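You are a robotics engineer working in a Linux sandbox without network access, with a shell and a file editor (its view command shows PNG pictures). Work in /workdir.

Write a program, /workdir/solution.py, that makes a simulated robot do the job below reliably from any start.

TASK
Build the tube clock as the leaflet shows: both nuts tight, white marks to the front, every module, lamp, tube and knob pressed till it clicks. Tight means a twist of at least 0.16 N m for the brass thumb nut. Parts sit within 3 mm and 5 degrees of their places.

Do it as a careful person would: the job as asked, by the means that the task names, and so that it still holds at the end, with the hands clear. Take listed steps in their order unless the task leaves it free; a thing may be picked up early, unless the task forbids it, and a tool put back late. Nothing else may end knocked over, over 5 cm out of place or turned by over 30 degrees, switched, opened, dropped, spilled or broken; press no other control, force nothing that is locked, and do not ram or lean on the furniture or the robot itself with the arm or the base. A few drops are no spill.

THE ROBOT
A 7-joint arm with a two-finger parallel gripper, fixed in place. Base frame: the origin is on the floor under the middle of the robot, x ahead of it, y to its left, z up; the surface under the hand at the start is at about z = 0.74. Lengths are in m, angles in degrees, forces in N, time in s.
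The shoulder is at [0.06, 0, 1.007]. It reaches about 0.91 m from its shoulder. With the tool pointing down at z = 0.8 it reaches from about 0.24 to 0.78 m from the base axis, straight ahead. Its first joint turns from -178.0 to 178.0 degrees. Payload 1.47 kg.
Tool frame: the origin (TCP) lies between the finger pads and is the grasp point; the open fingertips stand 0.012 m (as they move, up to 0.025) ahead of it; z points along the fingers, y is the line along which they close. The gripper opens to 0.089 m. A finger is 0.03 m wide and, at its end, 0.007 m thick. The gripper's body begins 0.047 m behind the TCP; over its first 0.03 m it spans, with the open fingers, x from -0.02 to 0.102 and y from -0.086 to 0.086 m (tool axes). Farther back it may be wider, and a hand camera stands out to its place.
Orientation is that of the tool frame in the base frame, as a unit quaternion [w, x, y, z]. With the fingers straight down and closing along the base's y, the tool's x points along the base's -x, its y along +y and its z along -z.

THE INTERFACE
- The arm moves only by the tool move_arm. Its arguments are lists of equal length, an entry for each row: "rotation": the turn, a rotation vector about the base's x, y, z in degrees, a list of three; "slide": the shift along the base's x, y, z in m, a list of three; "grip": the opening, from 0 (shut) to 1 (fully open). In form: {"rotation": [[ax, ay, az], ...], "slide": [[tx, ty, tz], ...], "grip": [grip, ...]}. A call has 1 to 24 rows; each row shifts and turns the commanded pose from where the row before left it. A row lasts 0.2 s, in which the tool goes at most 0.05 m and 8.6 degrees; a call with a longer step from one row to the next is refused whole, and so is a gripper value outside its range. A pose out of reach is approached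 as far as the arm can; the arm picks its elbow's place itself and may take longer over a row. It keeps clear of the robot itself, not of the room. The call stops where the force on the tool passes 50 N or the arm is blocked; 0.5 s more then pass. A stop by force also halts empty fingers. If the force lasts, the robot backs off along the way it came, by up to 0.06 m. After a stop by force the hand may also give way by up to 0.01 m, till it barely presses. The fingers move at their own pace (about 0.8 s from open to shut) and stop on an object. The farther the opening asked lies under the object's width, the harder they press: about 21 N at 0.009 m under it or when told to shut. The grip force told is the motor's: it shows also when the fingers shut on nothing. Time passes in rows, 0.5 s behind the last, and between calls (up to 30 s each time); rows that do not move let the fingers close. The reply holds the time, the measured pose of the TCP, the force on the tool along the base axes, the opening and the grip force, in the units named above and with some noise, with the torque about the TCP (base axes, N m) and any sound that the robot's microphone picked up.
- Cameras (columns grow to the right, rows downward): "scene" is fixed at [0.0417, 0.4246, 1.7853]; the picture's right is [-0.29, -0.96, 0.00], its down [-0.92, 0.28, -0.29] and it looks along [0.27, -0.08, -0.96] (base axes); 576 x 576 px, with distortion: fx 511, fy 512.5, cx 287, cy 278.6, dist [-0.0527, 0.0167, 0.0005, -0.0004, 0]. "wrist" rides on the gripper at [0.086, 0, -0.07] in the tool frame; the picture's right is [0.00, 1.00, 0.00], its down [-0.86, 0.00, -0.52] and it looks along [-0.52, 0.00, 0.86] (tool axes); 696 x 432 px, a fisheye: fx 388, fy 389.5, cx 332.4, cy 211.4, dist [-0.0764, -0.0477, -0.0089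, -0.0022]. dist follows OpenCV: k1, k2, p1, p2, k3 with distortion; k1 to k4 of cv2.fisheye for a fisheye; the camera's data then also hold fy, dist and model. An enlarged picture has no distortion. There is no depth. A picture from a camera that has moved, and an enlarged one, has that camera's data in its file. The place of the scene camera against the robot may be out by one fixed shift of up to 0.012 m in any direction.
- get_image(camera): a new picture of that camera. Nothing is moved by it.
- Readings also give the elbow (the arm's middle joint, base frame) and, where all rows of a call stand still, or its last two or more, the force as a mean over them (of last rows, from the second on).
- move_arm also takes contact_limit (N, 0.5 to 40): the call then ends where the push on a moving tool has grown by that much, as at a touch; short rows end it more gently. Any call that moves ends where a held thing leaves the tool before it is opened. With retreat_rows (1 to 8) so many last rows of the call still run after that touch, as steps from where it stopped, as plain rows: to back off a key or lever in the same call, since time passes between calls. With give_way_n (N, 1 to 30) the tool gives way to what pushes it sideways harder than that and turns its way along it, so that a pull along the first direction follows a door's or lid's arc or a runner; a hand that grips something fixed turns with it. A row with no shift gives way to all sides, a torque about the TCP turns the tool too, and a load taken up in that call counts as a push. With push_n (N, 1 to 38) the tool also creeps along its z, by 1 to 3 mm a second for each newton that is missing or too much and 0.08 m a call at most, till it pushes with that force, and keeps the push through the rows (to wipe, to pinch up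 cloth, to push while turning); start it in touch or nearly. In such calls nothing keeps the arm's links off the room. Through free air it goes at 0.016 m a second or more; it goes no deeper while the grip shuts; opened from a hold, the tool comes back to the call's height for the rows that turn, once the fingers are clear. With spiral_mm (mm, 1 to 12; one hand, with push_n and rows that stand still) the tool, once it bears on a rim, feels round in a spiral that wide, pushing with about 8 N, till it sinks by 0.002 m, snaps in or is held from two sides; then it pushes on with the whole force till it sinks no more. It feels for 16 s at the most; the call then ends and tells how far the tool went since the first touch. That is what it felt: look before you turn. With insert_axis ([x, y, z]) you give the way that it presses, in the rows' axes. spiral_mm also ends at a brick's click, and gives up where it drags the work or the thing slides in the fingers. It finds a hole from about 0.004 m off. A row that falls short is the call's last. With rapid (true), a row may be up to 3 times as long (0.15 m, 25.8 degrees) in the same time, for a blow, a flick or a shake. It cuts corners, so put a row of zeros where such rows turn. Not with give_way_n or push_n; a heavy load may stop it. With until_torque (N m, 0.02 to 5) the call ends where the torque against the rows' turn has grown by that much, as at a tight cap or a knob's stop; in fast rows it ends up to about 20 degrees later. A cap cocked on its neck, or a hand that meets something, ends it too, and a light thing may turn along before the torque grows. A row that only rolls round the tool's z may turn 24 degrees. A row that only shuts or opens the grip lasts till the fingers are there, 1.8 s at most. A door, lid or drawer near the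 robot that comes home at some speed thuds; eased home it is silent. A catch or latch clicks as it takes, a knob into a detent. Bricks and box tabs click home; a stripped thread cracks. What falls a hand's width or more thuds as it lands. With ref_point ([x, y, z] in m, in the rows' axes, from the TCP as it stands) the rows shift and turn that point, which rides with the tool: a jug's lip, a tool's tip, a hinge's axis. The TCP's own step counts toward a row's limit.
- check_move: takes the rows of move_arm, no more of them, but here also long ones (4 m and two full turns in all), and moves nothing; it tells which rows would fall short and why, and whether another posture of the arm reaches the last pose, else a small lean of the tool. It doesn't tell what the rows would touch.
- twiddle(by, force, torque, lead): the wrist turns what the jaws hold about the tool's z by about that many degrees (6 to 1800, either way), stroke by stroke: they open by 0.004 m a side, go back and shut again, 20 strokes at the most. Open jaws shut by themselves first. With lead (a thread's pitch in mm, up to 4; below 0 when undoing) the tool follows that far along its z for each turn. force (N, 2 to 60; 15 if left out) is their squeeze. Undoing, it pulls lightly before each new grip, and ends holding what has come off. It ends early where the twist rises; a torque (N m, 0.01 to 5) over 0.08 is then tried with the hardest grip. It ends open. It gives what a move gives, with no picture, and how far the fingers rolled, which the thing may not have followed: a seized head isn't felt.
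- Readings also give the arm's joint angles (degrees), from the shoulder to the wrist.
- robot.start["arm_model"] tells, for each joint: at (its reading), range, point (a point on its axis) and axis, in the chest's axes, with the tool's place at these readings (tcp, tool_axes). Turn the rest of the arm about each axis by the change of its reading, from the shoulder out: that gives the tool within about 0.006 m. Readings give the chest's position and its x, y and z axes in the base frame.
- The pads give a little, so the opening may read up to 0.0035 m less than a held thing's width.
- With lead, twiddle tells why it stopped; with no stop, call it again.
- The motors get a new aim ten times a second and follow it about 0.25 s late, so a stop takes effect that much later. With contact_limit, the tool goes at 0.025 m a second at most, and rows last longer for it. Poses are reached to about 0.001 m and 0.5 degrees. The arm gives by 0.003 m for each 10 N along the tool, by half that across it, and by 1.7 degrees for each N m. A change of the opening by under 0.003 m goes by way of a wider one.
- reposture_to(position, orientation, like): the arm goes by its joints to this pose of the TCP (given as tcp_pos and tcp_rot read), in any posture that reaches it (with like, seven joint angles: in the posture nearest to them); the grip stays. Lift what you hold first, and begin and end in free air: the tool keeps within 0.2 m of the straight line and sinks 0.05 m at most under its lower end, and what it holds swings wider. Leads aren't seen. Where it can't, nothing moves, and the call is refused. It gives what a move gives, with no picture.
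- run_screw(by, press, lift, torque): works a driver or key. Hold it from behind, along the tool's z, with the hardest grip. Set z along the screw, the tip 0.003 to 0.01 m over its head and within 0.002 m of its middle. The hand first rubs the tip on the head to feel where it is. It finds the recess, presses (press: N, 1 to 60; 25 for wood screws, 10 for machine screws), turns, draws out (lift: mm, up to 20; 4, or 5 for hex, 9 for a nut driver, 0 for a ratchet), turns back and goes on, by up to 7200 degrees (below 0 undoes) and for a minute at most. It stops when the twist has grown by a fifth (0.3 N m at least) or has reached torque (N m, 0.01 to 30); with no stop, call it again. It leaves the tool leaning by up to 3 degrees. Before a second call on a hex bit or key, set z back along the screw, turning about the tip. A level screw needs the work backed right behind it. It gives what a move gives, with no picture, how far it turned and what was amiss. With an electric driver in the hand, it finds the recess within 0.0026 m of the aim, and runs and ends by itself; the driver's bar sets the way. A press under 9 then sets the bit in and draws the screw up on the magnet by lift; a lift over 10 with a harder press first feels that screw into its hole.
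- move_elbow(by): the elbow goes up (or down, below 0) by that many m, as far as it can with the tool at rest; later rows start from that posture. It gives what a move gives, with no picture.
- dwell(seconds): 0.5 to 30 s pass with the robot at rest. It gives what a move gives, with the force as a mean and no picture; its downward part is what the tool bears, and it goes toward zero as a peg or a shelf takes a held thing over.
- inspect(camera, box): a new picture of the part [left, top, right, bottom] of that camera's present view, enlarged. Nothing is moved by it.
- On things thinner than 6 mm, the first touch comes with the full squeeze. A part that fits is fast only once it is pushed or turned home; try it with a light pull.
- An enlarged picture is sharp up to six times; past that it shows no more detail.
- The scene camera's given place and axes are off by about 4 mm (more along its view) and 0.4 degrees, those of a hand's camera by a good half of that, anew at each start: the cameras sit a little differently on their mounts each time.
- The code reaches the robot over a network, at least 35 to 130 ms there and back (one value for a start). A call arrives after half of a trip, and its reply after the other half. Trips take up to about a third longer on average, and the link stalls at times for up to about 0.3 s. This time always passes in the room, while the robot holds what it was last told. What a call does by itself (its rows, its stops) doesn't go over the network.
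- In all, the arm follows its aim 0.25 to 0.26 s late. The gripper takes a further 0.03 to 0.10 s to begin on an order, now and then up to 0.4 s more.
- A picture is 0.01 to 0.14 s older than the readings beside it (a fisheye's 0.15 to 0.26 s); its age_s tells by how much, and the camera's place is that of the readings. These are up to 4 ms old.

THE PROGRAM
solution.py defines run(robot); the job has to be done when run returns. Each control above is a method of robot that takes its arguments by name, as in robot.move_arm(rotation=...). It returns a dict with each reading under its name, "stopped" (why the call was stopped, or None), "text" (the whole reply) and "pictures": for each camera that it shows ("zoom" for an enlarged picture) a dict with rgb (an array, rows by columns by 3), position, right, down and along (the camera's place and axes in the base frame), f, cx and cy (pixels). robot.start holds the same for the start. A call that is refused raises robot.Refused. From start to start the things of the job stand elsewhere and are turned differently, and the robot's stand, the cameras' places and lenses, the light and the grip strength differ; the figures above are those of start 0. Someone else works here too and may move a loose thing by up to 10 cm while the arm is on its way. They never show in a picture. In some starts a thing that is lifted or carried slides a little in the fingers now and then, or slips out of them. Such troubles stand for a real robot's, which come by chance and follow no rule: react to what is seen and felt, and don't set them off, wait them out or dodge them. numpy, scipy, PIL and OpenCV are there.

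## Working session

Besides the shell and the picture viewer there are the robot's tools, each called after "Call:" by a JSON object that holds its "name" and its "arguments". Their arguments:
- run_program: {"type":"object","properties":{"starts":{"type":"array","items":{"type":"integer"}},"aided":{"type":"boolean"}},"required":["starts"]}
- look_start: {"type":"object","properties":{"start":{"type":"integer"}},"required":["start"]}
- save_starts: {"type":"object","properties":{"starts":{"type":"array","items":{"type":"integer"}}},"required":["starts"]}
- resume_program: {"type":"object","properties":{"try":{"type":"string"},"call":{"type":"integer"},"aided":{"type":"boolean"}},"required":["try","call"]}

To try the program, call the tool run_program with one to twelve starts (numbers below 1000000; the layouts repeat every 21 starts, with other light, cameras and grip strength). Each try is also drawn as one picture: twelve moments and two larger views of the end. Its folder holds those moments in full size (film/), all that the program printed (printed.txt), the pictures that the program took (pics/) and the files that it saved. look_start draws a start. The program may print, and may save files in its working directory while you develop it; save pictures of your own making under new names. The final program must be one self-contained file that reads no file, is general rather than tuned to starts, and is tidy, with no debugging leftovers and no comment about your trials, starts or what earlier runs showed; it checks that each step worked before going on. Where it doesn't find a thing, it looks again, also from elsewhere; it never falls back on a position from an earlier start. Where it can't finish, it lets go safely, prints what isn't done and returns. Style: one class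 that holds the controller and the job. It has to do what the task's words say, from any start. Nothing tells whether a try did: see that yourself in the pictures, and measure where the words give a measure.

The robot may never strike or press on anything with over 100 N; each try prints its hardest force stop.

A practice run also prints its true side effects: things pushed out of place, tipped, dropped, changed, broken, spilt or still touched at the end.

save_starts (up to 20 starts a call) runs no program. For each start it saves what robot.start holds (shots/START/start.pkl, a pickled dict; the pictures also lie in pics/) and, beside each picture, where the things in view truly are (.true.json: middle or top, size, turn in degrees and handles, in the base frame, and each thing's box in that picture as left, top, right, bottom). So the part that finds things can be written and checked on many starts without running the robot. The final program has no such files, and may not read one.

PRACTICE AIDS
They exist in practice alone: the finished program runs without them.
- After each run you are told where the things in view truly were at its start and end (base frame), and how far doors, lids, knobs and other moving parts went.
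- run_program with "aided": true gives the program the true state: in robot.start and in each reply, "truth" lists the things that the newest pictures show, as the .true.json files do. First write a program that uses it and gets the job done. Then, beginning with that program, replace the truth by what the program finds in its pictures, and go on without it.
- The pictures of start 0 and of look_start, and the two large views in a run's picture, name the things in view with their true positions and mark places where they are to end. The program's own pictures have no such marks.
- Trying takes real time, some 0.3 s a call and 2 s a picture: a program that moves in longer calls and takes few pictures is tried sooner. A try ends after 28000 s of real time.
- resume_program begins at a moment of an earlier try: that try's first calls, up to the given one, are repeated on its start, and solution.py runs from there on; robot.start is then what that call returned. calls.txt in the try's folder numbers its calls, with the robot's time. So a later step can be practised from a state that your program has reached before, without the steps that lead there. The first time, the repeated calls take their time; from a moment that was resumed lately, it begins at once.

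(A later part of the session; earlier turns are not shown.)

View /workdir/tmp/m0.png

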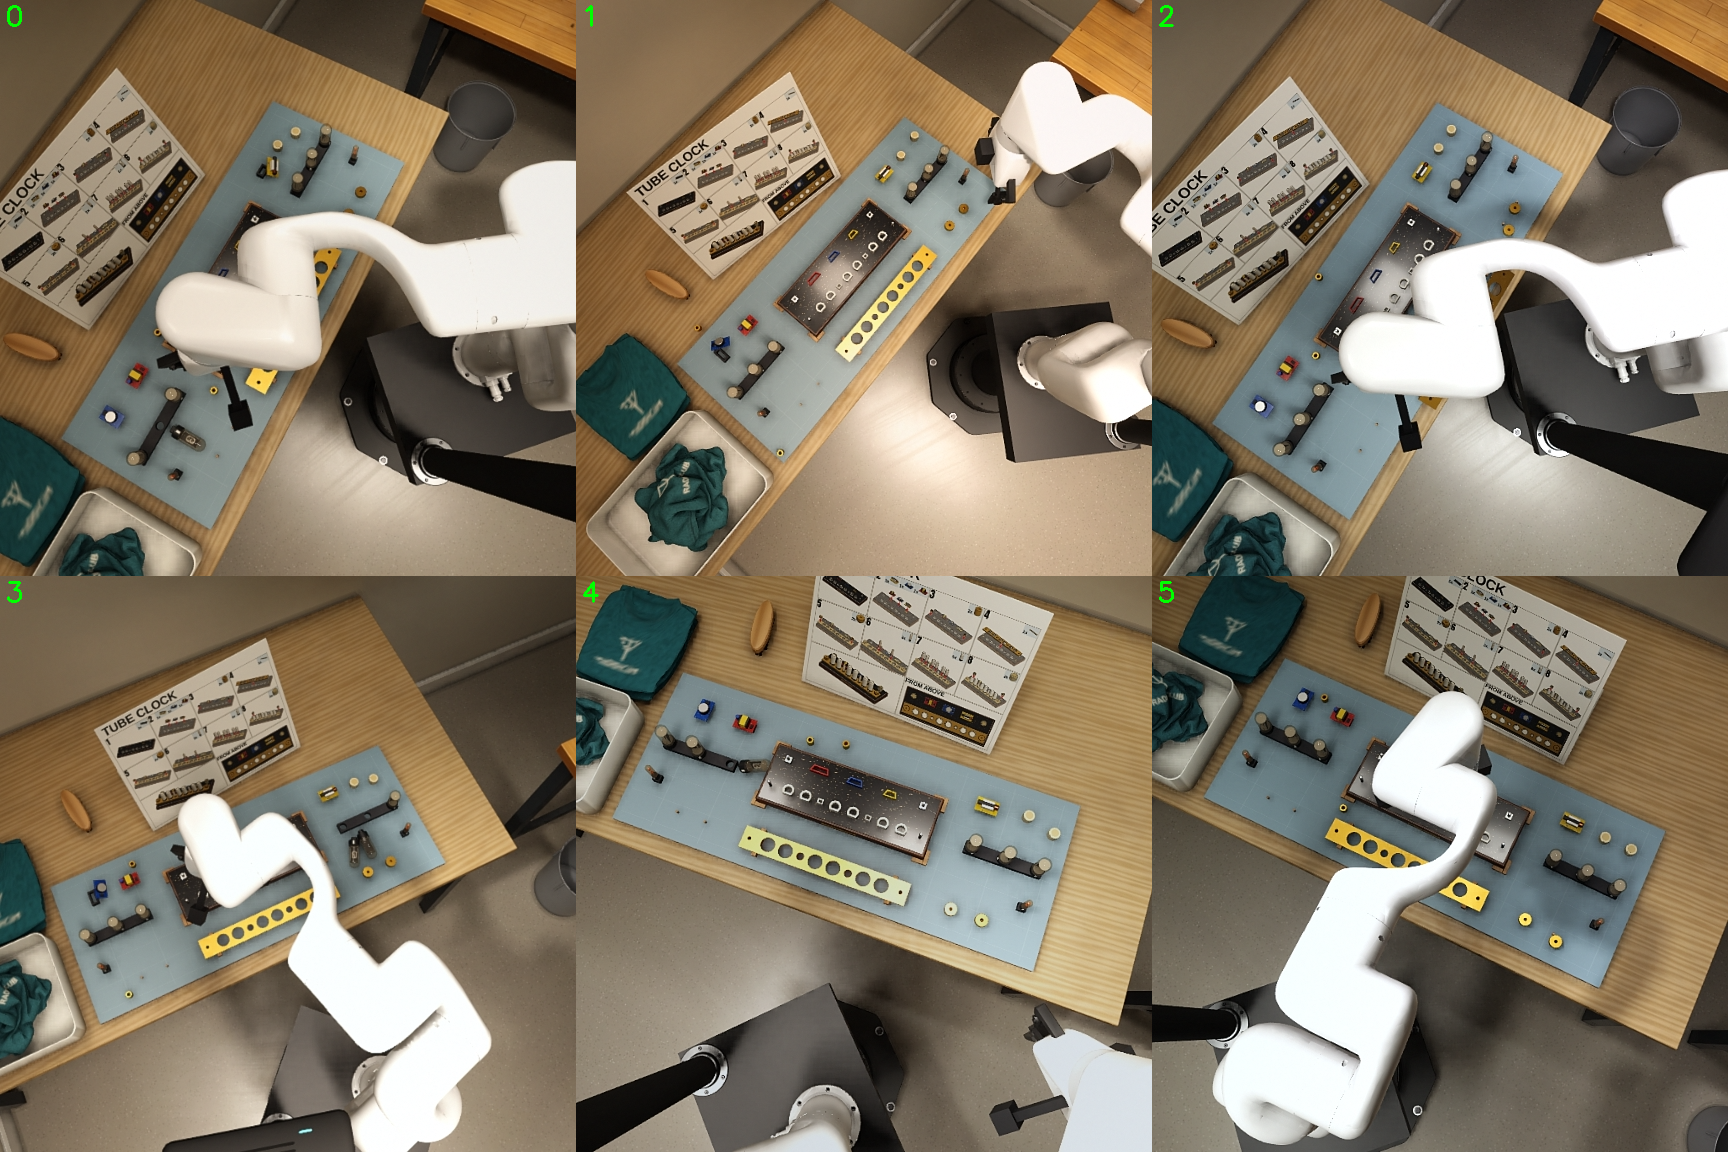

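View /workdir/tmp/m1.png

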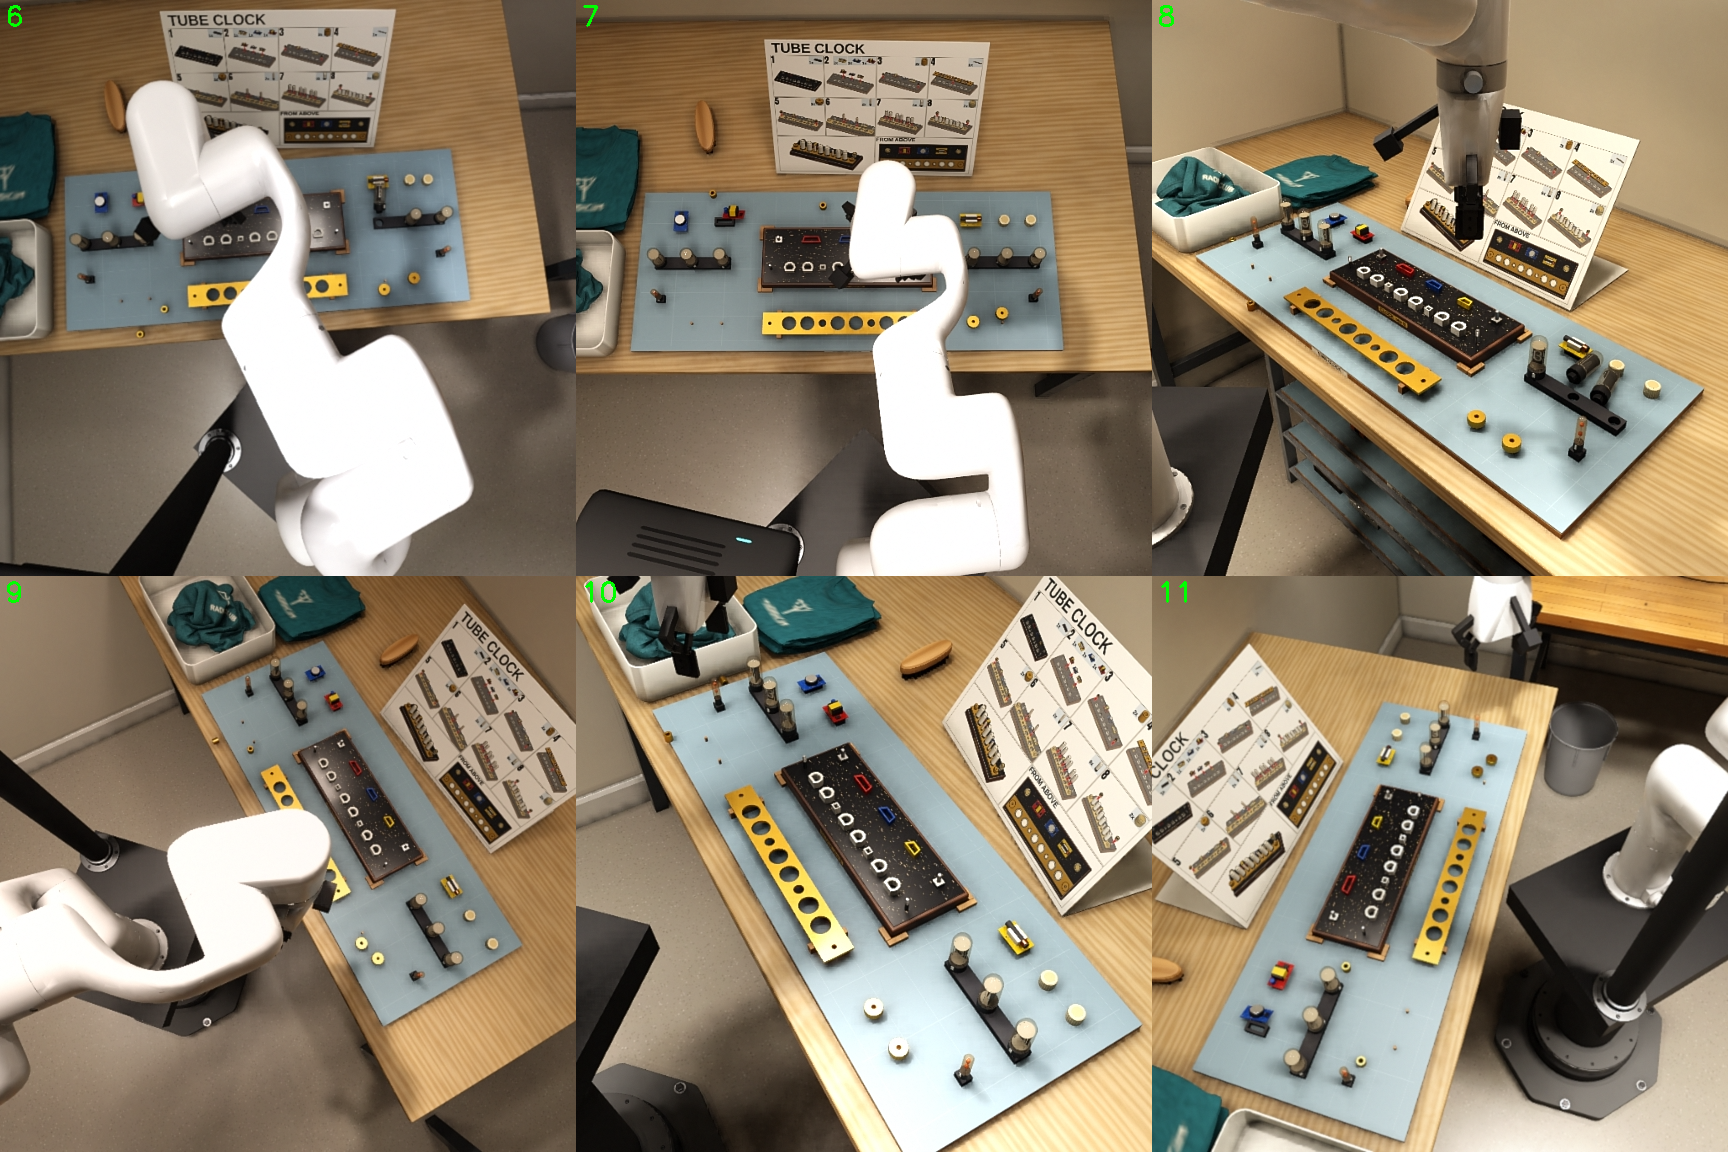

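View /workdir/tmp/m2.png

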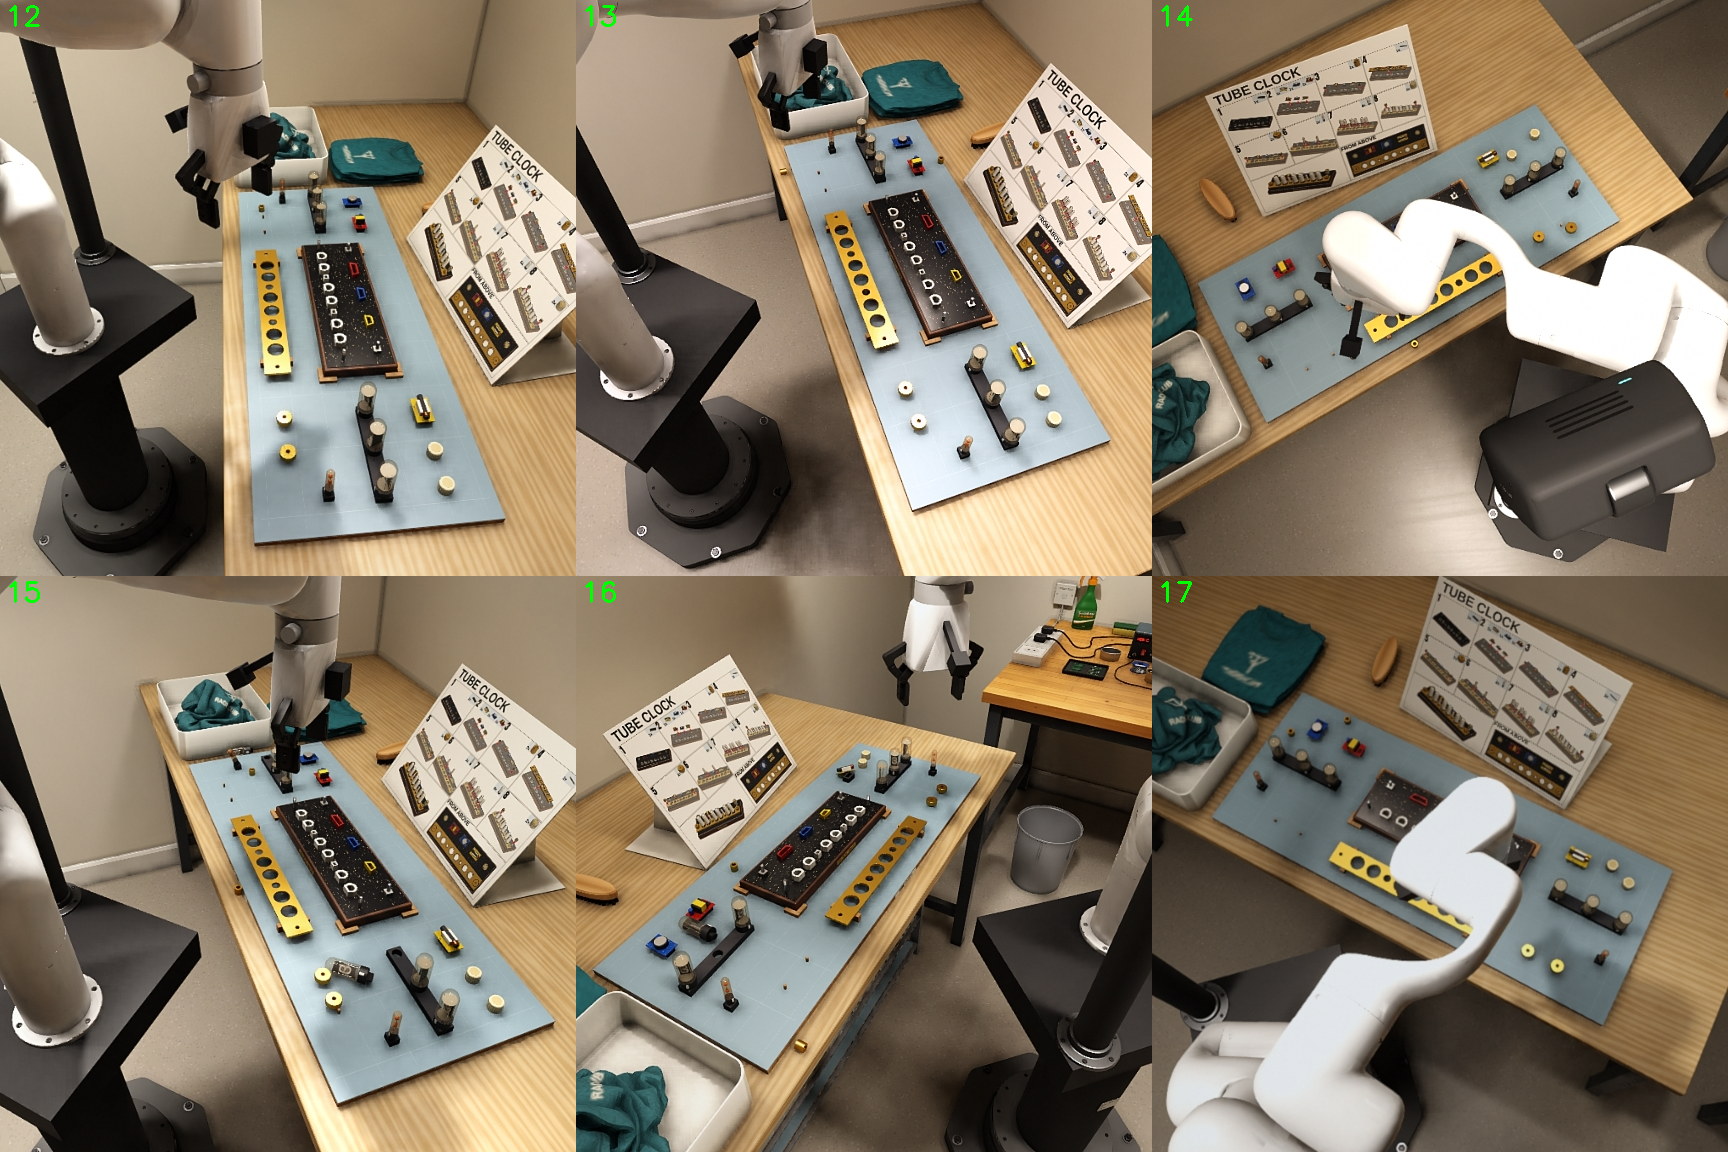

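```bash
cd /workdir; cat > tmp/tab.py <<'E'
import json, numpy as np, pickle
for i in range(21):
    T={}
    for c in ['scene','wrist']:
        for t in json.load(open(f'shots/{i}/pics/000_{c}.true.json'))['things']:
            T[(t['name'],tuple(t['centre']))]=t
    f=[t for t in T.values() if t['name']=='gold fascia'][0]
    a=np.radians(f['yaw']); R=np.array([[np.cos(a),np.sin(a)],[-np.sin(a),np.cos(a)]])
    c=np.array(f['centre'][:2])
    rb=R@(np.array([0.06,0])-c)
    print(i,'fascia',f['centre'],f['yaw'],'shoulder in kit',np.round(rb,3), len(T))
    s=''
    for t in T.values():
        if t is f: continue
        p=R@(np.array(t['centre'][:2])-c)
        s+=f"{t['name'].split()[-1][:3] if 'module' not in t['name'] else t['name'][:3]}({p[0]*1000:.0f},{p[1]*1000:.0f},{t['centre'][2]*1000:.0f}|{(t['yaw']-f['yaw']+180)%360-180:.0f},{t['tilt']}) "
    print('   ',s)
E
python3 tmp/tab.py
```

```text
0 fascia [0.245, 0.344, 0.768] -45.0 shoulder in kit [ 0.112 -0.374] 16
    spa(-207,70,759|103,0) spa(-162,228,759|8,0) nut(250,4,760|0,0) nut(310,4,760|0,0) tub(-250,129,793|0,0) tub(-308,68,765|-180,91) tub(-380,129,793|-50,0) tub(250,129,793|20,0) tub(315,129,793|-70,0) tub(380,129,793|0,0) lam(-375,54,787|0,0) lam(375,54,787|0,0) red(-255,218,768|0,0) blu(-345,218,766|90,0) yel(274,202,762|-152,32) 
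1 fascia [0.415, -0.175, 0.768] -135.0 shoulder in kit [ 0.127 -0.375] 16
    spa(-338,310,747|-53,0) spa(-416,-32,759|-46,0) nut(250,3,760|0,0) nut(310,3,760|0,0) tub(-250,127,793|0,0) tub(-315,127,793|35,0) tub(-380,127,793|-50,0) tub(250,128,793|20,0) tub(315,128,793|-70,0) tub(380,128,793|0,0) lam(-375,53,787|0,0) lam(375,52,787|0,0) red(-256,218,768|0,0) blu(-328,239,761|146,32) yel(255,218,767|0,0) 
2 fascia [0.135, 0.302, 0.752] 136.0 shoulder in kit [-0.156  0.269] 16
    spa(60,-334,759|-135,0) spa(201,-245,759|50,0) nut(-240,-38,760|69,0) nut(-291,-52,760|-116,0) tub(249,-190,793|179,0) tub(314,-191,793|-146,0) tub(379,-193,793|129,0) tub(-251,-182,793|-161,0) tub(-316,-180,793|109,0) tub(-381,-179,793|179,0) lam(375,-118,787|179,0) lam(-375,-104,787|179,0) red(253,-280,768|179,0) blu(342,-282,766|-91,0) yel(-258,-271,767|179,0) 
3 fascia [0.316, 0.344, 0.768] -45.0 shoulder in kit [ 0.062 -0.424] 16
    spa(-235,254,759|-86,0) spa(-349,-21,759|-99,0) nut(250,4,760|0,0) nut(310,3,760|0,0) tub(-250,129,793|0,0) tub(-315,129,793|35,0) tub(-380,129,793|-50,0) tub(243,59,765|154,91) tub(279,64,765|-1,91) tub(380,128,793|0,0) lam(-375,53,787|0,0) lam(375,54,787|0,0) red(-255,218,768|0,0) blu(-322,231,761|-102,32) yel(255,218,767|0,0) 
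4 fascia [0.245, 0.415, 0.768] -45.0 shoulder in kit [ 0.163 -0.424] 16
    spa(-48,246,759|-3,0) spa(-117,229,759|-100,0) nut(250,3,760|0,0) nut(310,4,760|0,0) tub(-197,137,776|-37,65) tub(-315,128,793|35,0) tub(-380,128,793|-50,0) tub(250,129,793|20,0) tub(315,129,793|-70,0) tub(380,129,793|0,0) lam(-375,54,787|0,0) lam(375,53,787|0,0) red(-255,218,768|0,0) blu(-344,218,766|90,0) yel(255,218,767|0,0) 
5 fascia [0.316, 0.344, 0.768] -45.0 shoulder in kit [ 0.062 -0.424] 16
    spa(-163,49,759|174,0) spa(-308,240,759|-42,0) nut(250,4,760|0,0) nut(319,-9,760|178,0) tub(-250,129,793|0,0) tub(-315,129,793|35,0) tub(-380,129,793|-50,0) tub(250,128,793|20,0) tub(315,128,793|-70,0) tub(380,128,793|0,0) lam(-375,53,787|0,0) lam(375,54,787|0,0) red(-255,218,768|0,0) blu(-345,218,766|90,0) yel(255,218,767|0,0) 
6 fascia [0.21, 0.309, 0.768] -45.0 shoulder in kit [ 0.112 -0.325] 16
    spa(-218,-22,759|-162,0) spa(-274,-70,747|11,0) nut(244,-16,760|-55,0) nut(310,3,760|0,0) tub(-250,128,793|0,0) tub(-315,128,793|35,0) tub(-380,128,793|-50,0) tub(254,183,776|18,64) tub(315,128,793|-70,0) tub(380,128,793|0,0) lam(-375,53,787|0,0) lam(375,53,787|0,0) red(-255,218,768|0,0) blu(-345,218,766|90,0) yel(255,218,767|0,0) 
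7 fascia [0.281, 0.38, 0.768] -45.0 shoulder in kit [ 0.112 -0.425] 16
    spa(-51,252,759|153,0) spa(-284,279,759|26,0) nut(250,3,760|0,0) nut(308,20,760|126,0) tub(-250,127,793|0,0) tub(-315,127,793|35,0) tub(-380,127,793|-50,0) tub(250,128,793|20,0) tub(315,128,793|-70,0) tub(380,128,793|0,0) lam(-375,52,787|0,0) lam(375,52,787|0,0) red(-237,235,763|-1,33) blu(-345,218,766|90,0) yel(255,218,767|0,0) 
8 fascia [0.281, 0.309, 0.768] -45.0 shoulder in kit [ 0.062 -0.375] 16
    spa(-211,-60,747|-125,0) spa(-438,32,747|139,0) nut(250,3,760|0,0) nut(310,3,760|0,0) tub(-250,127,793|0,0) tub(-315,127,793|35,0) tub(-380,127,793|-50,0) tub(250,128,793|20,0) tub(290,191,765|-180,90) tub(333,177,765|-166,91) lam(-375,53,787|0,0) lam(375,52,787|0,0) red(-256,218,768|0,0) blu(-345,218,766|90,0) yel(255,218,767|0,0) 
9 fascia [0.316, 0.344, 0.768] -45.0 shoulder in kit [ 0.062 -0.424] 16
    spa(-300,-74,747|-2,90) spa(-233,-14,759|80,0) nut(268,-11,760|-43,0) nut(310,3,760|0,0) tub(-250,129,793|0,0) tub(-315,129,793|35,0) tub(-380,129,793|-50,0) tub(250,128,793|20,0) tub(315,128,793|-70,0) tub(380,128,793|0,0) lam(-375,53,787|0,0) lam(375,54,787|0,0) red(-255,218,768|0,0) blu(-346,218,766|90,0) yel(255,218,767|0,0) 
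10 fascia [0.316, 0.344, 0.768] -45.0 shoulder in kit [ 0.062 -0.424] 16
    spa(-344,-51,759|134,0) spa(-448,90,747|89,90) nut(250,4,760|0,0) nut(310,3,760|0,0) tub(-250,129,793|0,0) tub(-315,129,793|35,0) tub(-380,129,793|-50,0) tub(250,128,793|20,0) tub(315,128,793|-70,0) tub(380,128,793|0,0) lam(-375,53,787|0,0) lam(375,54,787|0,0) red(-255,218,768|0,0) blu(-345,218,766|90,0) yel(255,218,767|0,0) 
11 fascia [0.21, 0.309, 0.768] -45.0 shoulder in kit [ 0.112 -0.325] 16
    spa(-345,44,759|-86,0) spa(-210,122,759|70,0) nut(269,23,760|18,0) nut(310,3,760|0,0) tub(-250,128,793|0,0) tub(-315,128,793|35,0) tub(-380,128,793|-50,0) tub(250,128,793|20,0) tub(315,128,793|-70,0) tub(380,128,793|0,0) lam(-375,53,787|0,0) lam(375,53,787|0,0) red(-255,218,768|0,0) blu(-324,228,761|-84,32) yel(255,218,767|0,0) 
12 fascia [0.316, 0.274, 0.768] -45.0 shoulder in kit [ 0.013 -0.375] 16
    spa(-340,1,759|147,0) nut(250,3,760|0,0) nut(310,3,760|0,0) tub(-250,128,793|0,0) tub(-315,128,793|35,0) tub(-380,128,793|-50,0) tub(250,127,793|20,0) tub(315,128,793|-70,0) tub(380,128,793|0,0) lam(-375,52,787|0,0) lam(375,53,787|0,0) red(-255,218,768|0,0) blu(-345,218,766|90,0) yel(255,218,767|0,0) kno(325,218,761|0,0) 
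13 fascia [0.316, 0.344, 0.768] -45.0 shoulder in kit [ 0.062 -0.424] 16
    spa(-349,-71,747|179,90) spa(-261,282,759|-63,0) nut(250,4,760|0,0) nut(310,3,760|0,0) tub(-250,129,793|0,0) tub(-315,129,793|35,0) tub(-380,129,793|-50,0) tub(250,128,793|20,0) tub(315,128,793|-70,0) tub(380,128,793|0,0) lam(-375,53,787|0,0) lam(375,54,787|0,0) red(-255,218,768|0,0) blu(-346,218,766|90,0) yel(255,218,767|0,0) 
14 fascia [0.245, 0.415, 0.768] -45.0 shoulder in kit [ 0.163 -0.424] 16
    spa(-95,-62,747|167,0) spa(-216,-20,759|-54,0) nut(250,3,760|0,0) nut(322,-15,760|-99,0) tub(-250,128,793|0,0) tub(-315,128,793|35,0) tub(-380,128,793|-50,0) tub(250,129,793|20,0) tub(315,129,793|-70,0) tub(380,129,793|0,0) lam(-375,54,787|0,0) lam(375,53,787|0,0) red(-255,218,768|0,0) blu(-345,218,766|90,0) yel(255,218,767|0,0) 
15 fascia [0.21, 0.38, 0.768] -45.0 shoulder in kit [ 0.163 -0.375] 16
    spa(14,-59,747|68,0) spa(-338,76,759|160,0) nut(250,3,760|0,0) nut(295,1,760|-41,0) tub(-250,128,793|0,0) tub(-315,128,793|35,0) tub(-446,74,753|-179,91) tub(255,43,765|138,90) tub(315,128,793|-70,0) tub(380,128,793|0,0) lam(-368,43,787|5,26) lam(375,53,787|0,0) red(-255,218,768|0,0) blu(-345,218,766|90,0) yel(255,218,767|0,0) 
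16 fascia [0.316, 0.344, 0.768] -45.0 shoulder in kit [ 0.062 -0.424] 16
    spa(-376,-68,747|-179,90) spa(-134,245,759|-36,0) nut(250,4,760|0,0) nut(310,3,760|0,0) tub(-250,129,793|0,0) tub(-290,192,765|0,91) tub(-380,129,793|-50,0) tub(250,128,793|20,0) tub(315,128,793|-70,0) tub(380,128,793|0,0) lam(-375,53,787|0,0) lam(375,54,787|0,0) red(-255,218,768|1,0) blu(-346,218,766|89,0) yel(272,236,762|-36,33) 
17 fascia [0.316, 0.274, 0.768] -45.0 shoulder in kit [ 0.013 -0.375] 16
    spa(-303,269,759|-32,0) spa(-392,187,759|-92,0) nut(250,3,760|0,0) nut(310,3,760|0,0) tub(-250,128,793|0,0) tub(-315,128,793|35,0) tub(-380,128,793|-50,0) tub(250,127,793|20,0) tub(315,128,793|-70,0) tub(380,128,793|0,0) lam(-375,52,787|0,0) lam(375,53,787|0,0) red(-255,218,768|0,0) blu(-345,218,766|90,0) yel(255,218,767|0,0) 
18 fascia [0.245, 0.344, 0.768] -45.0 shoulder in kit [ 0.112 -0.374] 16
    spa(-400,88,759|-6,0) spa(-121,275,759|-179,0) nut(250,4,760|0,0) nut(310,4,760|0,0) tub(-250,129,793|0,0) tub(-315,129,793|35,0) tub(-380,129,793|-50,0) tub(250,129,793|20,0) tub(315,129,793|-70,0) tub(380,129,793|0,0) lam(-375,54,787|0,0) lam(375,54,787|0,0) red(-257,235,764|0,34) blu(-345,218,766|90,0) yel(255,218,767|0,0) 
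19 fascia [0.281, 0.309, 0.768] -45.0 shoulder in kit [ 0.062 -0.375] 16
    spa(-295,-26,759|66,0) spa(-424,-1,759|153,0) nut(264,-16,760|-91,0) nut(310,3,760|0,0) tub(-250,127,793|0,0) tub(-315,66,765|-5,90) tub(-380,127,793|-50,0) tub(250,128,793|20,0) tub(315,128,793|-70,0) tub(380,128,793|0,0) lam(-375,53,787|0,0) lam(375,52,787|0,0) red(-256,218,768|0,0) blu(-345,218,766|90,0) yel(268,199,762|19,32) 
20 fascia [0.175, 0.344, 0.768] -45.0 shoulder in kit [ 0.162 -0.325] 16
    spa(-406,181,759|120,0) spa(-357,-73,747|-84,0) nut(250,4,760|0,0) nut(310,3,760|0,0) tub(-251,128,793|0,0) tub(-316,128,793|35,0) tub(-381,128,793|-50,0) tub(250,128,793|20,0) tub(315,128,793|-70,0) tub(377,70,774|-86,70) lam(-375,53,787|0,0) lam(368,18,762|-10,99) red(-256,218,768|0,0) blu(-345,218,766|90,0) yel(255,218,767|0,0) 
```

```bash
cd /workdir; cat > tmp/base.py <<'E'
import numpy as np, cv2, pickle, json
from scipy.spatial.transform import Rotation as Rot
def quat2R(q): return Rot.from_quat([q[1],q[2],q[3],q[0]]).as_matrix()
def R2quat(R):
    q=Rot.from_matrix(R).as_quat(); return [q[3],q[0],q[1],q[2]]
def Rz(a): return Rot.from_euler('z',a,degrees=True).as_matrix()
def Ry(a): return Rot.from_euler('y',a,degrees=True).as_matrix()
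def Rx(a): return Rot.from_euler('x',a,degrees=True).as_matrix()
DOWN=np.diag([-1.,1,-1])
class B:
    def __init__(s,robot,c=None,yaw=None):
        s.r=robot; s.last=robot.start; s.g=1.0; s.n=0
        if c is not None: s.c=np.array([c[0],c[1],0]); s.K=Rz(yaw)
    def pose(s): return np.array(s.last['tcp_pos']), quat2R(s.last['tcp_rot'])
    def W(s,x,y,z): return s.c+s.K@np.array([x,y,z])
    def O(s,yaw=0,pitch=0,roll=0): return s.K@Rz(90+yaw)@Ry(pitch)@Rx(roll)@DOWN
    def go(s,p,R=None,g=None,step=0.045,**kw):
        p0,R0=s.pose()
        if R is None: R=R0
        if g is not None: s.g=g
        d=np.array(p)-p0; rv=Rot.from_matrix(R@R0.T).as_rotvec(degrees=True)
        n=max(1,int(np.ceil(max(np.linalg.norm(d)/step,np.linalg.norm(rv)/8.4))))
        k=n
        while k>0:
            m=min(k,24); k-=m
            s.last=s.r.move_arm(rotation=[list(rv/n)]*m,slide=[list(d/n)]*m,grip=[s.g]*m,**kw)
            if s.last['stopped']: print('STOP',s.last['stopped']); break
        return s.last
    def save(s,name,pic):
        pickle.dump((pic,{k:v for k,v in s.last.items() if k!='pictures'}),open(name+'.pkl','wb'))
    def img(s,name,cam='wrist'):
        r=s.r.get_image(camera=cam); s.save(name,r['pictures'][cam]); return r
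    def zoom(s,name,box,cam='wrist'):
        r=s.r.inspect(camera=cam,box=box); s.save(name,r['pictures']['zoom']); return r
E
cat tmp/base.py > solution.py; cat >> solution.py <<'E'
def run(robot):
    b=B(robot,(0.281,0.38),-45)
    r=b.zoom('s0',[180,30,430,190],'scene'); print(r['text']); print({k:(v if k!='rgb' else v.shape) for k,v in r['pictures']['zoom'].items()})
    r=b.go(b.W(0,0.15,1.0),b.O(0,-25)); print(r['text'], r.keys(), r['pictures'].keys())
    b.img('w0')
    b.zoom('z0',[130,0,530,300])
    r=b.go(b.W(-0.08,0.22,0.98),b.O(0,-25)); print(r['text'])
    b.img('w1')
    r=b.go(b.W(0.08,0.22,0.98),b.O(0,-25)); print(r['text'])
    b.img('w2')
E
```

```text
(no output)
```

Call:
{"name": "run_program", "arguments": {"starts": [7], "aided": true}}

```text
start 7: the program ran to its end; ended at 5 s after 8 calls; force stops 0; side effects: none; picture: runs/004_start7/film.png
truly, at the start (base frame, m): brass spacer middle [0.423, 0.594, 0.759], turned 108.0 degrees; brass spacer middle [0.278, 0.778, 0.759], turned -19.0 degrees; gold fascia middle [0.281, 0.38, 0.768], turned -45.0 degrees; brass thumb nut middle [0.46, 0.205, 0.76], turned -45.0 degrees; brass thumb nut middle [0.513, 0.176, 0.76], turned 81.0 degrees; digit tube middle [0.194, 0.647, 0.793], turned -45.0 degrees; digit tube middle [0.148, 0.693, 0.793], turned -10.0 degrees; digit tube middle [0.102, 0.739, 0.793], turned -95.0 degrees; digit tube middle [0.548, 0.294, 0.793], turned -25.0 degrees; digit tube middle [0.594, 0.248, 0.793], turned -115.0 degrees; digit tube middle [0.64, 0.202, 0.793], turned -45.0 degrees; colon lamp middle [0.053, 0.682, 0.787], turned -45.0 degrees; colon lamp middle [0.583, 0.152, 0.787], turned -45.0 degrees; red power module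 middle [0.28, 0.714, 0.763], turned -46.0 degrees; blue timer module middle [0.191, 0.778, 0.766], turned 45.0 degrees; yellow receiver module middle [0.615, 0.354, 0.767], turned -45.0 degrees
truly, at the end (base frame, m): brass spacer middle [0.423, 0.594, 0.759], turned 108.0 degrees; brass spacer middle [0.278, 0.778, 0.759], turned -19.0 degrees; gold fascia middle [0.281, 0.38, 0.768], turned -45.0 degrees; brass thumb nut middle [0.46, 0.205, 0.76], turned -45.0 degrees; brass thumb nut middle [0.513, 0.176, 0.76], turned 81.0 degrees; digit tube middle [0.194, 0.647, 0.793], turned -45.0 degrees; digit tube middle [0.148, 0.693, 0.793], turned -10.0 degrees; digit tube middle [0.102, 0.739, 0.793], turned -95.0 degrees; digit tube middle [0.548, 0.294, 0.793], turned -25.0 degrees; digit tube middle [0.594, 0.248, 0.793], turned -115.0 degrees; digit tube middle [0.64, 0.202, 0.793], turned -45.0 degrees; colon lamp middle [0.053, 0.682, 0.787], turned -45.0 degrees; colon lamp middle [0.583, 0.152, 0.787], turned -45.0 degrees; red power module middle [0.28, 0.714, 0.763], turned -46.0 degrees; blue timer module middle [0.191, 0.778, 0.766], turned 45.0 degrees; yellow receiver module middle [0.615, 0.354, 0.767], turned -45.0 degrees
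2.28 times; it has an f, cx and cy of its own
{'position': array([0.0807, 0.1385, 2.1261]), 'right': array([ 0.7072, -0.707 ,  0.    ]), 'down': array([-0.6777, -0.6778, -0.2851]), 'along': array([ 0.2016,  0.2016, -0.9585]), 'f': 1603.4, 'cx': 246.1, 'cy': 674.7, 'age_s': 0.041, 'rgb': (576, 576, 3)}
clock: 2.0
tcp_pos: [0.3861, 0.4855, 1.0009]
tcp_rot: [0.199, -0.375, 0.902, 0.082]
wrist_force: [0.2, -0.4, -0.4]
ft_torque: [0.04, -0.04, 0.02]
width: 0.0889
grip_force: 0.1
joint angles: [51.9, 5.0, 5.6, 114.4, -9.5, 36.7, -161.3]
elbow: [0.1036, 0.0634, 1.2914]
joints allow a turn about the tool's z of: [340.0, -10.0]
chest position: [0.0001, -0.0001, 1.007]
chest axes: [[1.0, 0.0, 0.0], [0.0, 1.0, 0.0], [0.0, 0.0, 1.0]] dict_keys(['stopped', 'text', 'clock', 'tcp_pos', 'tcp_rot', 'wrist_force', 'ft_torque', 'width', 'grip_force', 'joint angles', 'elbow', "joints allow a turn about the tool's z of", 'chest position', 'chest axes', 'truth', 'pictures']) dict_keys([])
clock: 3.5
tcp_pos: [0.3796, 0.5923, 0.9801]
tcp_rot: [0.2, -0.374, 0.902, 0.083]
wrist_force: [-0.3, 0.3, -0.6]
ft_torque: [-0.01, -0.04, -0.01]
width: 0.0889
grip_force: 0.0
joint angles: [57.1, 23.2, 7.6, 92.9, -16.2, 41.2, -151.6]
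elbow: [0.1435, 0.1411, 1.2571]
joints allow a turn about the tool's z of: [360.0, -30.0]
chest position: [0.0001, -0.0001, 1.007]
chest axes: [[1.0, 0.0001, 0.0], [-0.0001, 1.0, 0.0], [0.0, 0.0, 1.0]]
clock: 5.0
tcp_pos: [0.4977, 0.4772, 0.9797]
tcp_rot: [0.2, -0.373, 0.902, 0.084]
wrist_force: [0.5, 0.3, 0.1]
ft_torque: [0.0, 0.01, 0.02]
width: 0.0889
grip_force: 0.0
joint angles: [42.3, 17.5, 6.0, 101.8, -4.8, 35.8, -174.0]
elbow: [0.1595, 0.0961, 1.2692]
joints allow a turn about the tool's z of: [360.0, 0.0]
chest position: [0.0002, -0.0002, 1.007]
chest axes: [[1.0, -0.0001, -0.0001], [0.0001, 1.0, 0.0], [0.0001, 0.0, 1.0]]
```

```bash
cd /workdir; ls -R runs/004_start7; cat runs/004_start7/calls.txt; python3 -c "
import pickle
p,l=pickle.load(open('runs/004_start7/w0.pkl','rb')); print(l['truth'])
"
```

```text
runs/004_start7:
calls.txt
film
film.png
pics
printed.txt
s0.pkl
solution.py
w0.pkl
w1.pkl
w2.pkl
z0.pkl

runs/004_start7/film:
00_0s.png
01_0s.png
02_0s.png
03_5s.png
04_5s.png
05_5s.png
06_5s.png
07_5s.png
08_5s.png
09_5s.png
10_5s.png
11_5s.png

runs/004_start7/pics:
000_scene.json
000_scene.png
000_wrist.json
000_wrist.png
001_zoom.json
001_zoom.png
003_wrist.json
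003_wrist.png
004_zoom.json
004_zoom.png
006_wrist.json
006_wrist.png
009_wrist.json
009_wrist.png
1 0.1 s inspect
2 2.0 s move_arm
3 2.1 s get_image
4 2.1 s inspect
5 3.5 s move_arm
6 3.5 s get_image
7 5.0 s move_arm
8 5.1 s get_image
[{'name': 'brass spacer', 'centre': [0.423, 0.594, 0.759], 'size': [0.014, 0.013, 0.014], 'yaw': 108.0, 'tilt': 0, 'foot_top_z': [0.752, 0.766]}, {'name': 'brass spacer', 'centre': [0.278, 0.778, 0.759], 'size': [0.014, 0.013, 0.014], 'yaw': -19.0, 'tilt': 0, 'foot_top_z': [0.752, 0.766]}, {'name': 'gold fascia', 'centre': [0.281, 0.38, 0.768], 'size': [0.332, 0.044, 0.004], 'yaw': -45.0, 'tilt': 0, 'foot_top_z': [0.766, 0.77]}, {'name': 'brass thumb nut', 'centre': [0.46, 0.205, 0.76], 'size': [0.024, 0.024, 0.016], 'yaw': -45.0, 'tilt': 0, 'foot_top_z': [0.752, 0.768]}, {'name': 'brass thumb nut', 'centre': [0.513, 0.176, 0.76], 'size': [0.024, 0.024, 0.016], 'yaw': 81.0, 'tilt': 0, 'foot_top_z': [0.752, 0.768]}, {'name': 'digit tube', 'centre': [0.194, 0.647, 0.793], 'size': [0.026, 0.026, 0.075], 'yaw': -45.0, 'tilt': 0, 'foot_top_z': [0.756, 0.83]}, {'name': 'digit tube', 'centre': [0.148, 0.693, 0.793], 'size': [0.026, 0.026, 0.075], 'yaw': -10.0, 'tilt': 0, 'foot_top_z': [0.756, 0.83]}, {'name': 'digit tube', 'centre': [0.102, 0.739, 0.793], 'size': [0.026, 0.026, 0.075], 'yaw': -95.0, 'tilt': 0, 'foot_top_z': [0.756, 0.83]}, {'name': 'digit tube', 'centre': [0.548, 0.294, 0.793], 'size': [0.026, 0.026, 0.075], 'yaw': -25.0, 'tilt': 0, 'foot_top_z': [0.756, 0.83]}, {'name': 'digit tube', 'centre': [0.594, 0.248, 0.793], 'size': [0.026, 0.026, 0.075], 'yaw': -115.0, 'tilt': 0, 'foot_top_z': [0.756, 0.83]}, {'name': 'digit tube', 'centre': [0.64, 0.202, 0.793], 'size': [0.026, 0.026, 0.075], 'yaw': -45.0, 'tilt': 0, 'foot_top_z': [0.756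, 0.83]}, {'name': 'colon lamp', 'centre': [0.053, 0.682, 0.787], 'size': [0.013, 0.013, 0.062], 'yaw': -45.0, 'tilt': 0, 'foot_top_z': [0.756, 0.817]}, {'name': 'colon lamp', 'centre': [0.583, 0.152, 0.787], 'size': [0.013, 0.013, 0.062], 'yaw': -45.0, 'tilt': 0, 'foot_top_z': [0.756, 0.817]}, {'name': 'red power module', 'centre': [0.28, 0.714, 0.763], 'size': [0.044, 0.028, 0.023], 'yaw': -46.0, 'tilt': 33, 'foot_top_z': [0.746, 0.781]}, {'name': 'blue timer module', 'centre': [0.191, 0.778, 0.766], 'size': [0.044, 0.028, 0.018], 'yaw': 45.0, 'tilt': 0, 'foot_top_z': [0.757, 0.775]}, {'name': 'yellow receiver module', 'centre': [0.615, 0.354, 0.767], 'size': [0.044, 0.028, 0.021], 'yaw': -45.0, 'tilt': 0, 'foot_top_z': [0.757, 0.777]}]
```

View /workdir/runs/004_start7/pics/003_wrist.png

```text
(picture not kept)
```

View /workdir/runs/004_start7/pics/001_zoom.png

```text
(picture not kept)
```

View /workdir/runs/004_start7/pics/004_zoom.png

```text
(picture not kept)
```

```bash
cd /workdir; cat >> tmp/base.py <<'E'
    def cam(s):
        p,R=s.pose()
        return p+R@np.array([0.086,0,-0.07]), R@np.array([0,1.,0]), R@np.array([-0.856,0,-0.517]), R@np.array([-0.517,0,0.856])
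    def px(s,P):
        c,r,d,a=s.cam(); v=np.array(P)-c; x,y,z=v@r,v@d,v@a
        rr=np.hypot(x,y); th=np.arctan2(rr,z); k=[-0.0764,-0.0477,-0.0089,-0.0022]
        td=th*(1+k[0]*th**2+k[1]*th**4+k[2]*th**6+k[3]*th**8)
        return np.array([332.4+388*td*x/rr,211.4+389.5*td*y/rr]), np.linalg.norm(v)
    def zat(s,name,P,size):
        u,dist=s.px(P); h=max(388*size/dist/2,20)
        box=[int(max(0,u[0]-h)),int(max(0,u[1]-h)),int(min(696,u[0]+h)),int(min(432,u[1]+h))]
        return s.zoom(name,box)
    def view(s,P,dist,R,**kw):
        a=R@np.array([-0.517,0,0.856]); c=np.array(P)-a*dist
        return s.go(c-R@np.array([0.086,0,-0.07]),R,**kw)
E
cat tmp/base.py > solution.py; cat >> solution.py <<'E'
def run(robot):
    b=B(robot,(0.281,0.38),-45)
    b.go(b.W(-0.25,0.1,1.05),b.O(0,0))
    for i,(x,y) in enumerate([(190,50),(245,50),(300,50),(355,50),(190,100),(245,100),(300,100),(355,100)]):
        pass
    for i,box in enumerate([[190,50,300,160],[300,50,410,160],[200,100,300,200],[295,100,395,200]]):
        b.zoom(f's{i}',box,'scene')
    for j,x in enumerate([-0.1,0.1]):
        b.go(b.W(x,0.17,1.02),b.O(0,-30))
        b.zoom(f'l{j}',[230,120,450,340])
    b.go(b.W(0,0.1,1.0),b.O(0,0))
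    for name,P,size in [('sock',(-0.12,0.128,0.77),0.1),('hdr',(-0.1,0.18,0.77),0.12),('hdr2',(0.1,0.18,0.77),0.12),('knob',(0.355,0.218,0.76),0.1),('yel',(0.255,0.218,0.76),0.07),('nut',(0.28,0.01,0.76),0.1),('tube',(0.315,0.128,0.79),0.17),('lamp',(0.375,0.052,0.78),0.08),('fas',(0.12,0,0.76),0.12),('peg',(-0.28,0.0,0.76),0.1),('blue',(-0.3,0.218,0.76),0.15),('spa',(-0.051,0.252,0.76),0.05)]:
        P=b.W(*P)
        b.view(P,0.24,b.O(0,-15) if P[2]>0 else b.O())
        b.zat(name,P,size)
E
```

```text
(no output)
```

Call:
{"name": "run_program", "arguments": {"starts": [7]}}

```text
start 7: the program ran to its end; ended at 33 s after 34 calls; force stops 0; side effects: none; picture: runs/005_start7/film.png
truly, at the start (base frame, m): brass spacer middle [0.423, 0.594, 0.759], turned 108.0 degrees; brass spacer middle [0.278, 0.778, 0.759], turned -19.0 degrees; gold fascia middle [0.281, 0.38, 0.768], turned -45.0 degrees; brass thumb nut middle [0.46, 0.205, 0.76], turned -45.0 degrees; brass thumb nut middle [0.513, 0.176, 0.76], turned 81.0 degrees; digit tube middle [0.194, 0.647, 0.793], turned -45.0 degrees; digit tube middle [0.148, 0.693, 0.793], turned -10.0 degrees; digit tube middle [0.102, 0.739, 0.793], turned -95.0 degrees; digit tube middle [0.548, 0.294, 0.793], turned -25.0 degrees; digit tube middle [0.594, 0.248, 0.793], turned -115.0 degrees; digit tube middle [0.64, 0.202, 0.793], turned -45.0 degrees; colon lamp middle [0.053, 0.682, 0.787], turned -45.0 degrees; colon lamp middle [0.583, 0.152, 0.787], turned -45.0 degrees; red power module middle [0.28, 0.714, 0.763], turned -46.0 degrees; blue timer module middle [0.191, 0.778, 0.766], turned 45.0 degrees; yellow receiver module middle [0.615, 0.354, 0.767], turned -45.0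 degrees
truly, at the end (base frame, m): brass spacer middle [0.423, 0.594, 0.759], turned 108.0 degrees; brass spacer middle [0.278, 0.778, 0.759], turned -19.0 degrees; gold fascia middle [0.281, 0.38, 0.768], turned -45.0 degrees; brass thumb nut middle [0.46, 0.205, 0.76], turned -45.0 degrees; brass thumb nut middle [0.513, 0.176, 0.76], turned 81.0 degrees; digit tube middle [0.194, 0.647, 0.793], turned -45.0 degrees; digit tube middle [0.148, 0.693, 0.793], turned -10.0 degrees; digit tube middle [0.102, 0.739, 0.793], turned -95.0 degrees; digit tube middle [0.548, 0.294, 0.793], turned -25.0 degrees; digit tube middle [0.594, 0.248, 0.793], turned -115.0 degrees; digit tube middle [0.64, 0.202, 0.793], turned -45.0 degrees; colon lamp middle [0.053, 0.682, 0.787], turned -45.0 degrees; colon lamp middle [0.583, 0.152, 0.787], turned -45.0 degrees; red power module middle [0.28, 0.714, 0.763], turned -46.0 degrees; blue timer module middle [0.191, 0.778, 0.766], turned 45.0 degrees; yellow receiver module middle [0.615, 0.354, 0.767], turned -45.0 degrees
```

```bash
cd /workdir; cat > tmp/mm.py <<'E'
import sys,pickle,numpy as np,cv2
# usage: mm.py out dir cols size names...
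out,d,cols,size=sys.argv[1],sys.argv[2],int(sys.argv[3]),int(sys.argv[4])
ims=[]
for n in sys.argv[5:]:
    if n.endswith('.png'):
        im=cv2.imread(f'{d}/{n}'); fl='wrist' in n or 'zoom' in n
    else:
        p,l=pickle.load(open(f'{d}/{n}.pkl','rb')); im=p['rgb'][:,:,::-1]; fl=im.shape[1]!=576
    if fl: im=im[::-1,::-1]
    s=size/max(im.shape[:2]); im=cv2.resize(im,None,fx=s,fy=s,interpolation=cv2.INTER_AREA if s<1 else cv2.INTER_CUBIC)
    c=np.zeros((size,size,3),np.uint8); c[:im.shape[0],:im.shape[1]]=im
    cv2.putText(c,n,(4,16),0,0.55,(0,255,0),1); ims.append(c)
while len(ims)%cols: ims.append(ims[0]*0)
cv2.imwrite(out,np.vstack([np.hstack(ims[i:i+cols]) for i in range(0,len(ims),cols)]))
E
python3 tmp/mm.py tmp/a.png runs/005_start7 2 696 s0 s1 l0 l1; python3 tmp/mm.py tmp/b.png runs/005_start7 4 450 sock hdr hdr2 knob yel nut tube lamp fas peg blue spa
```

```text
(no output)
```

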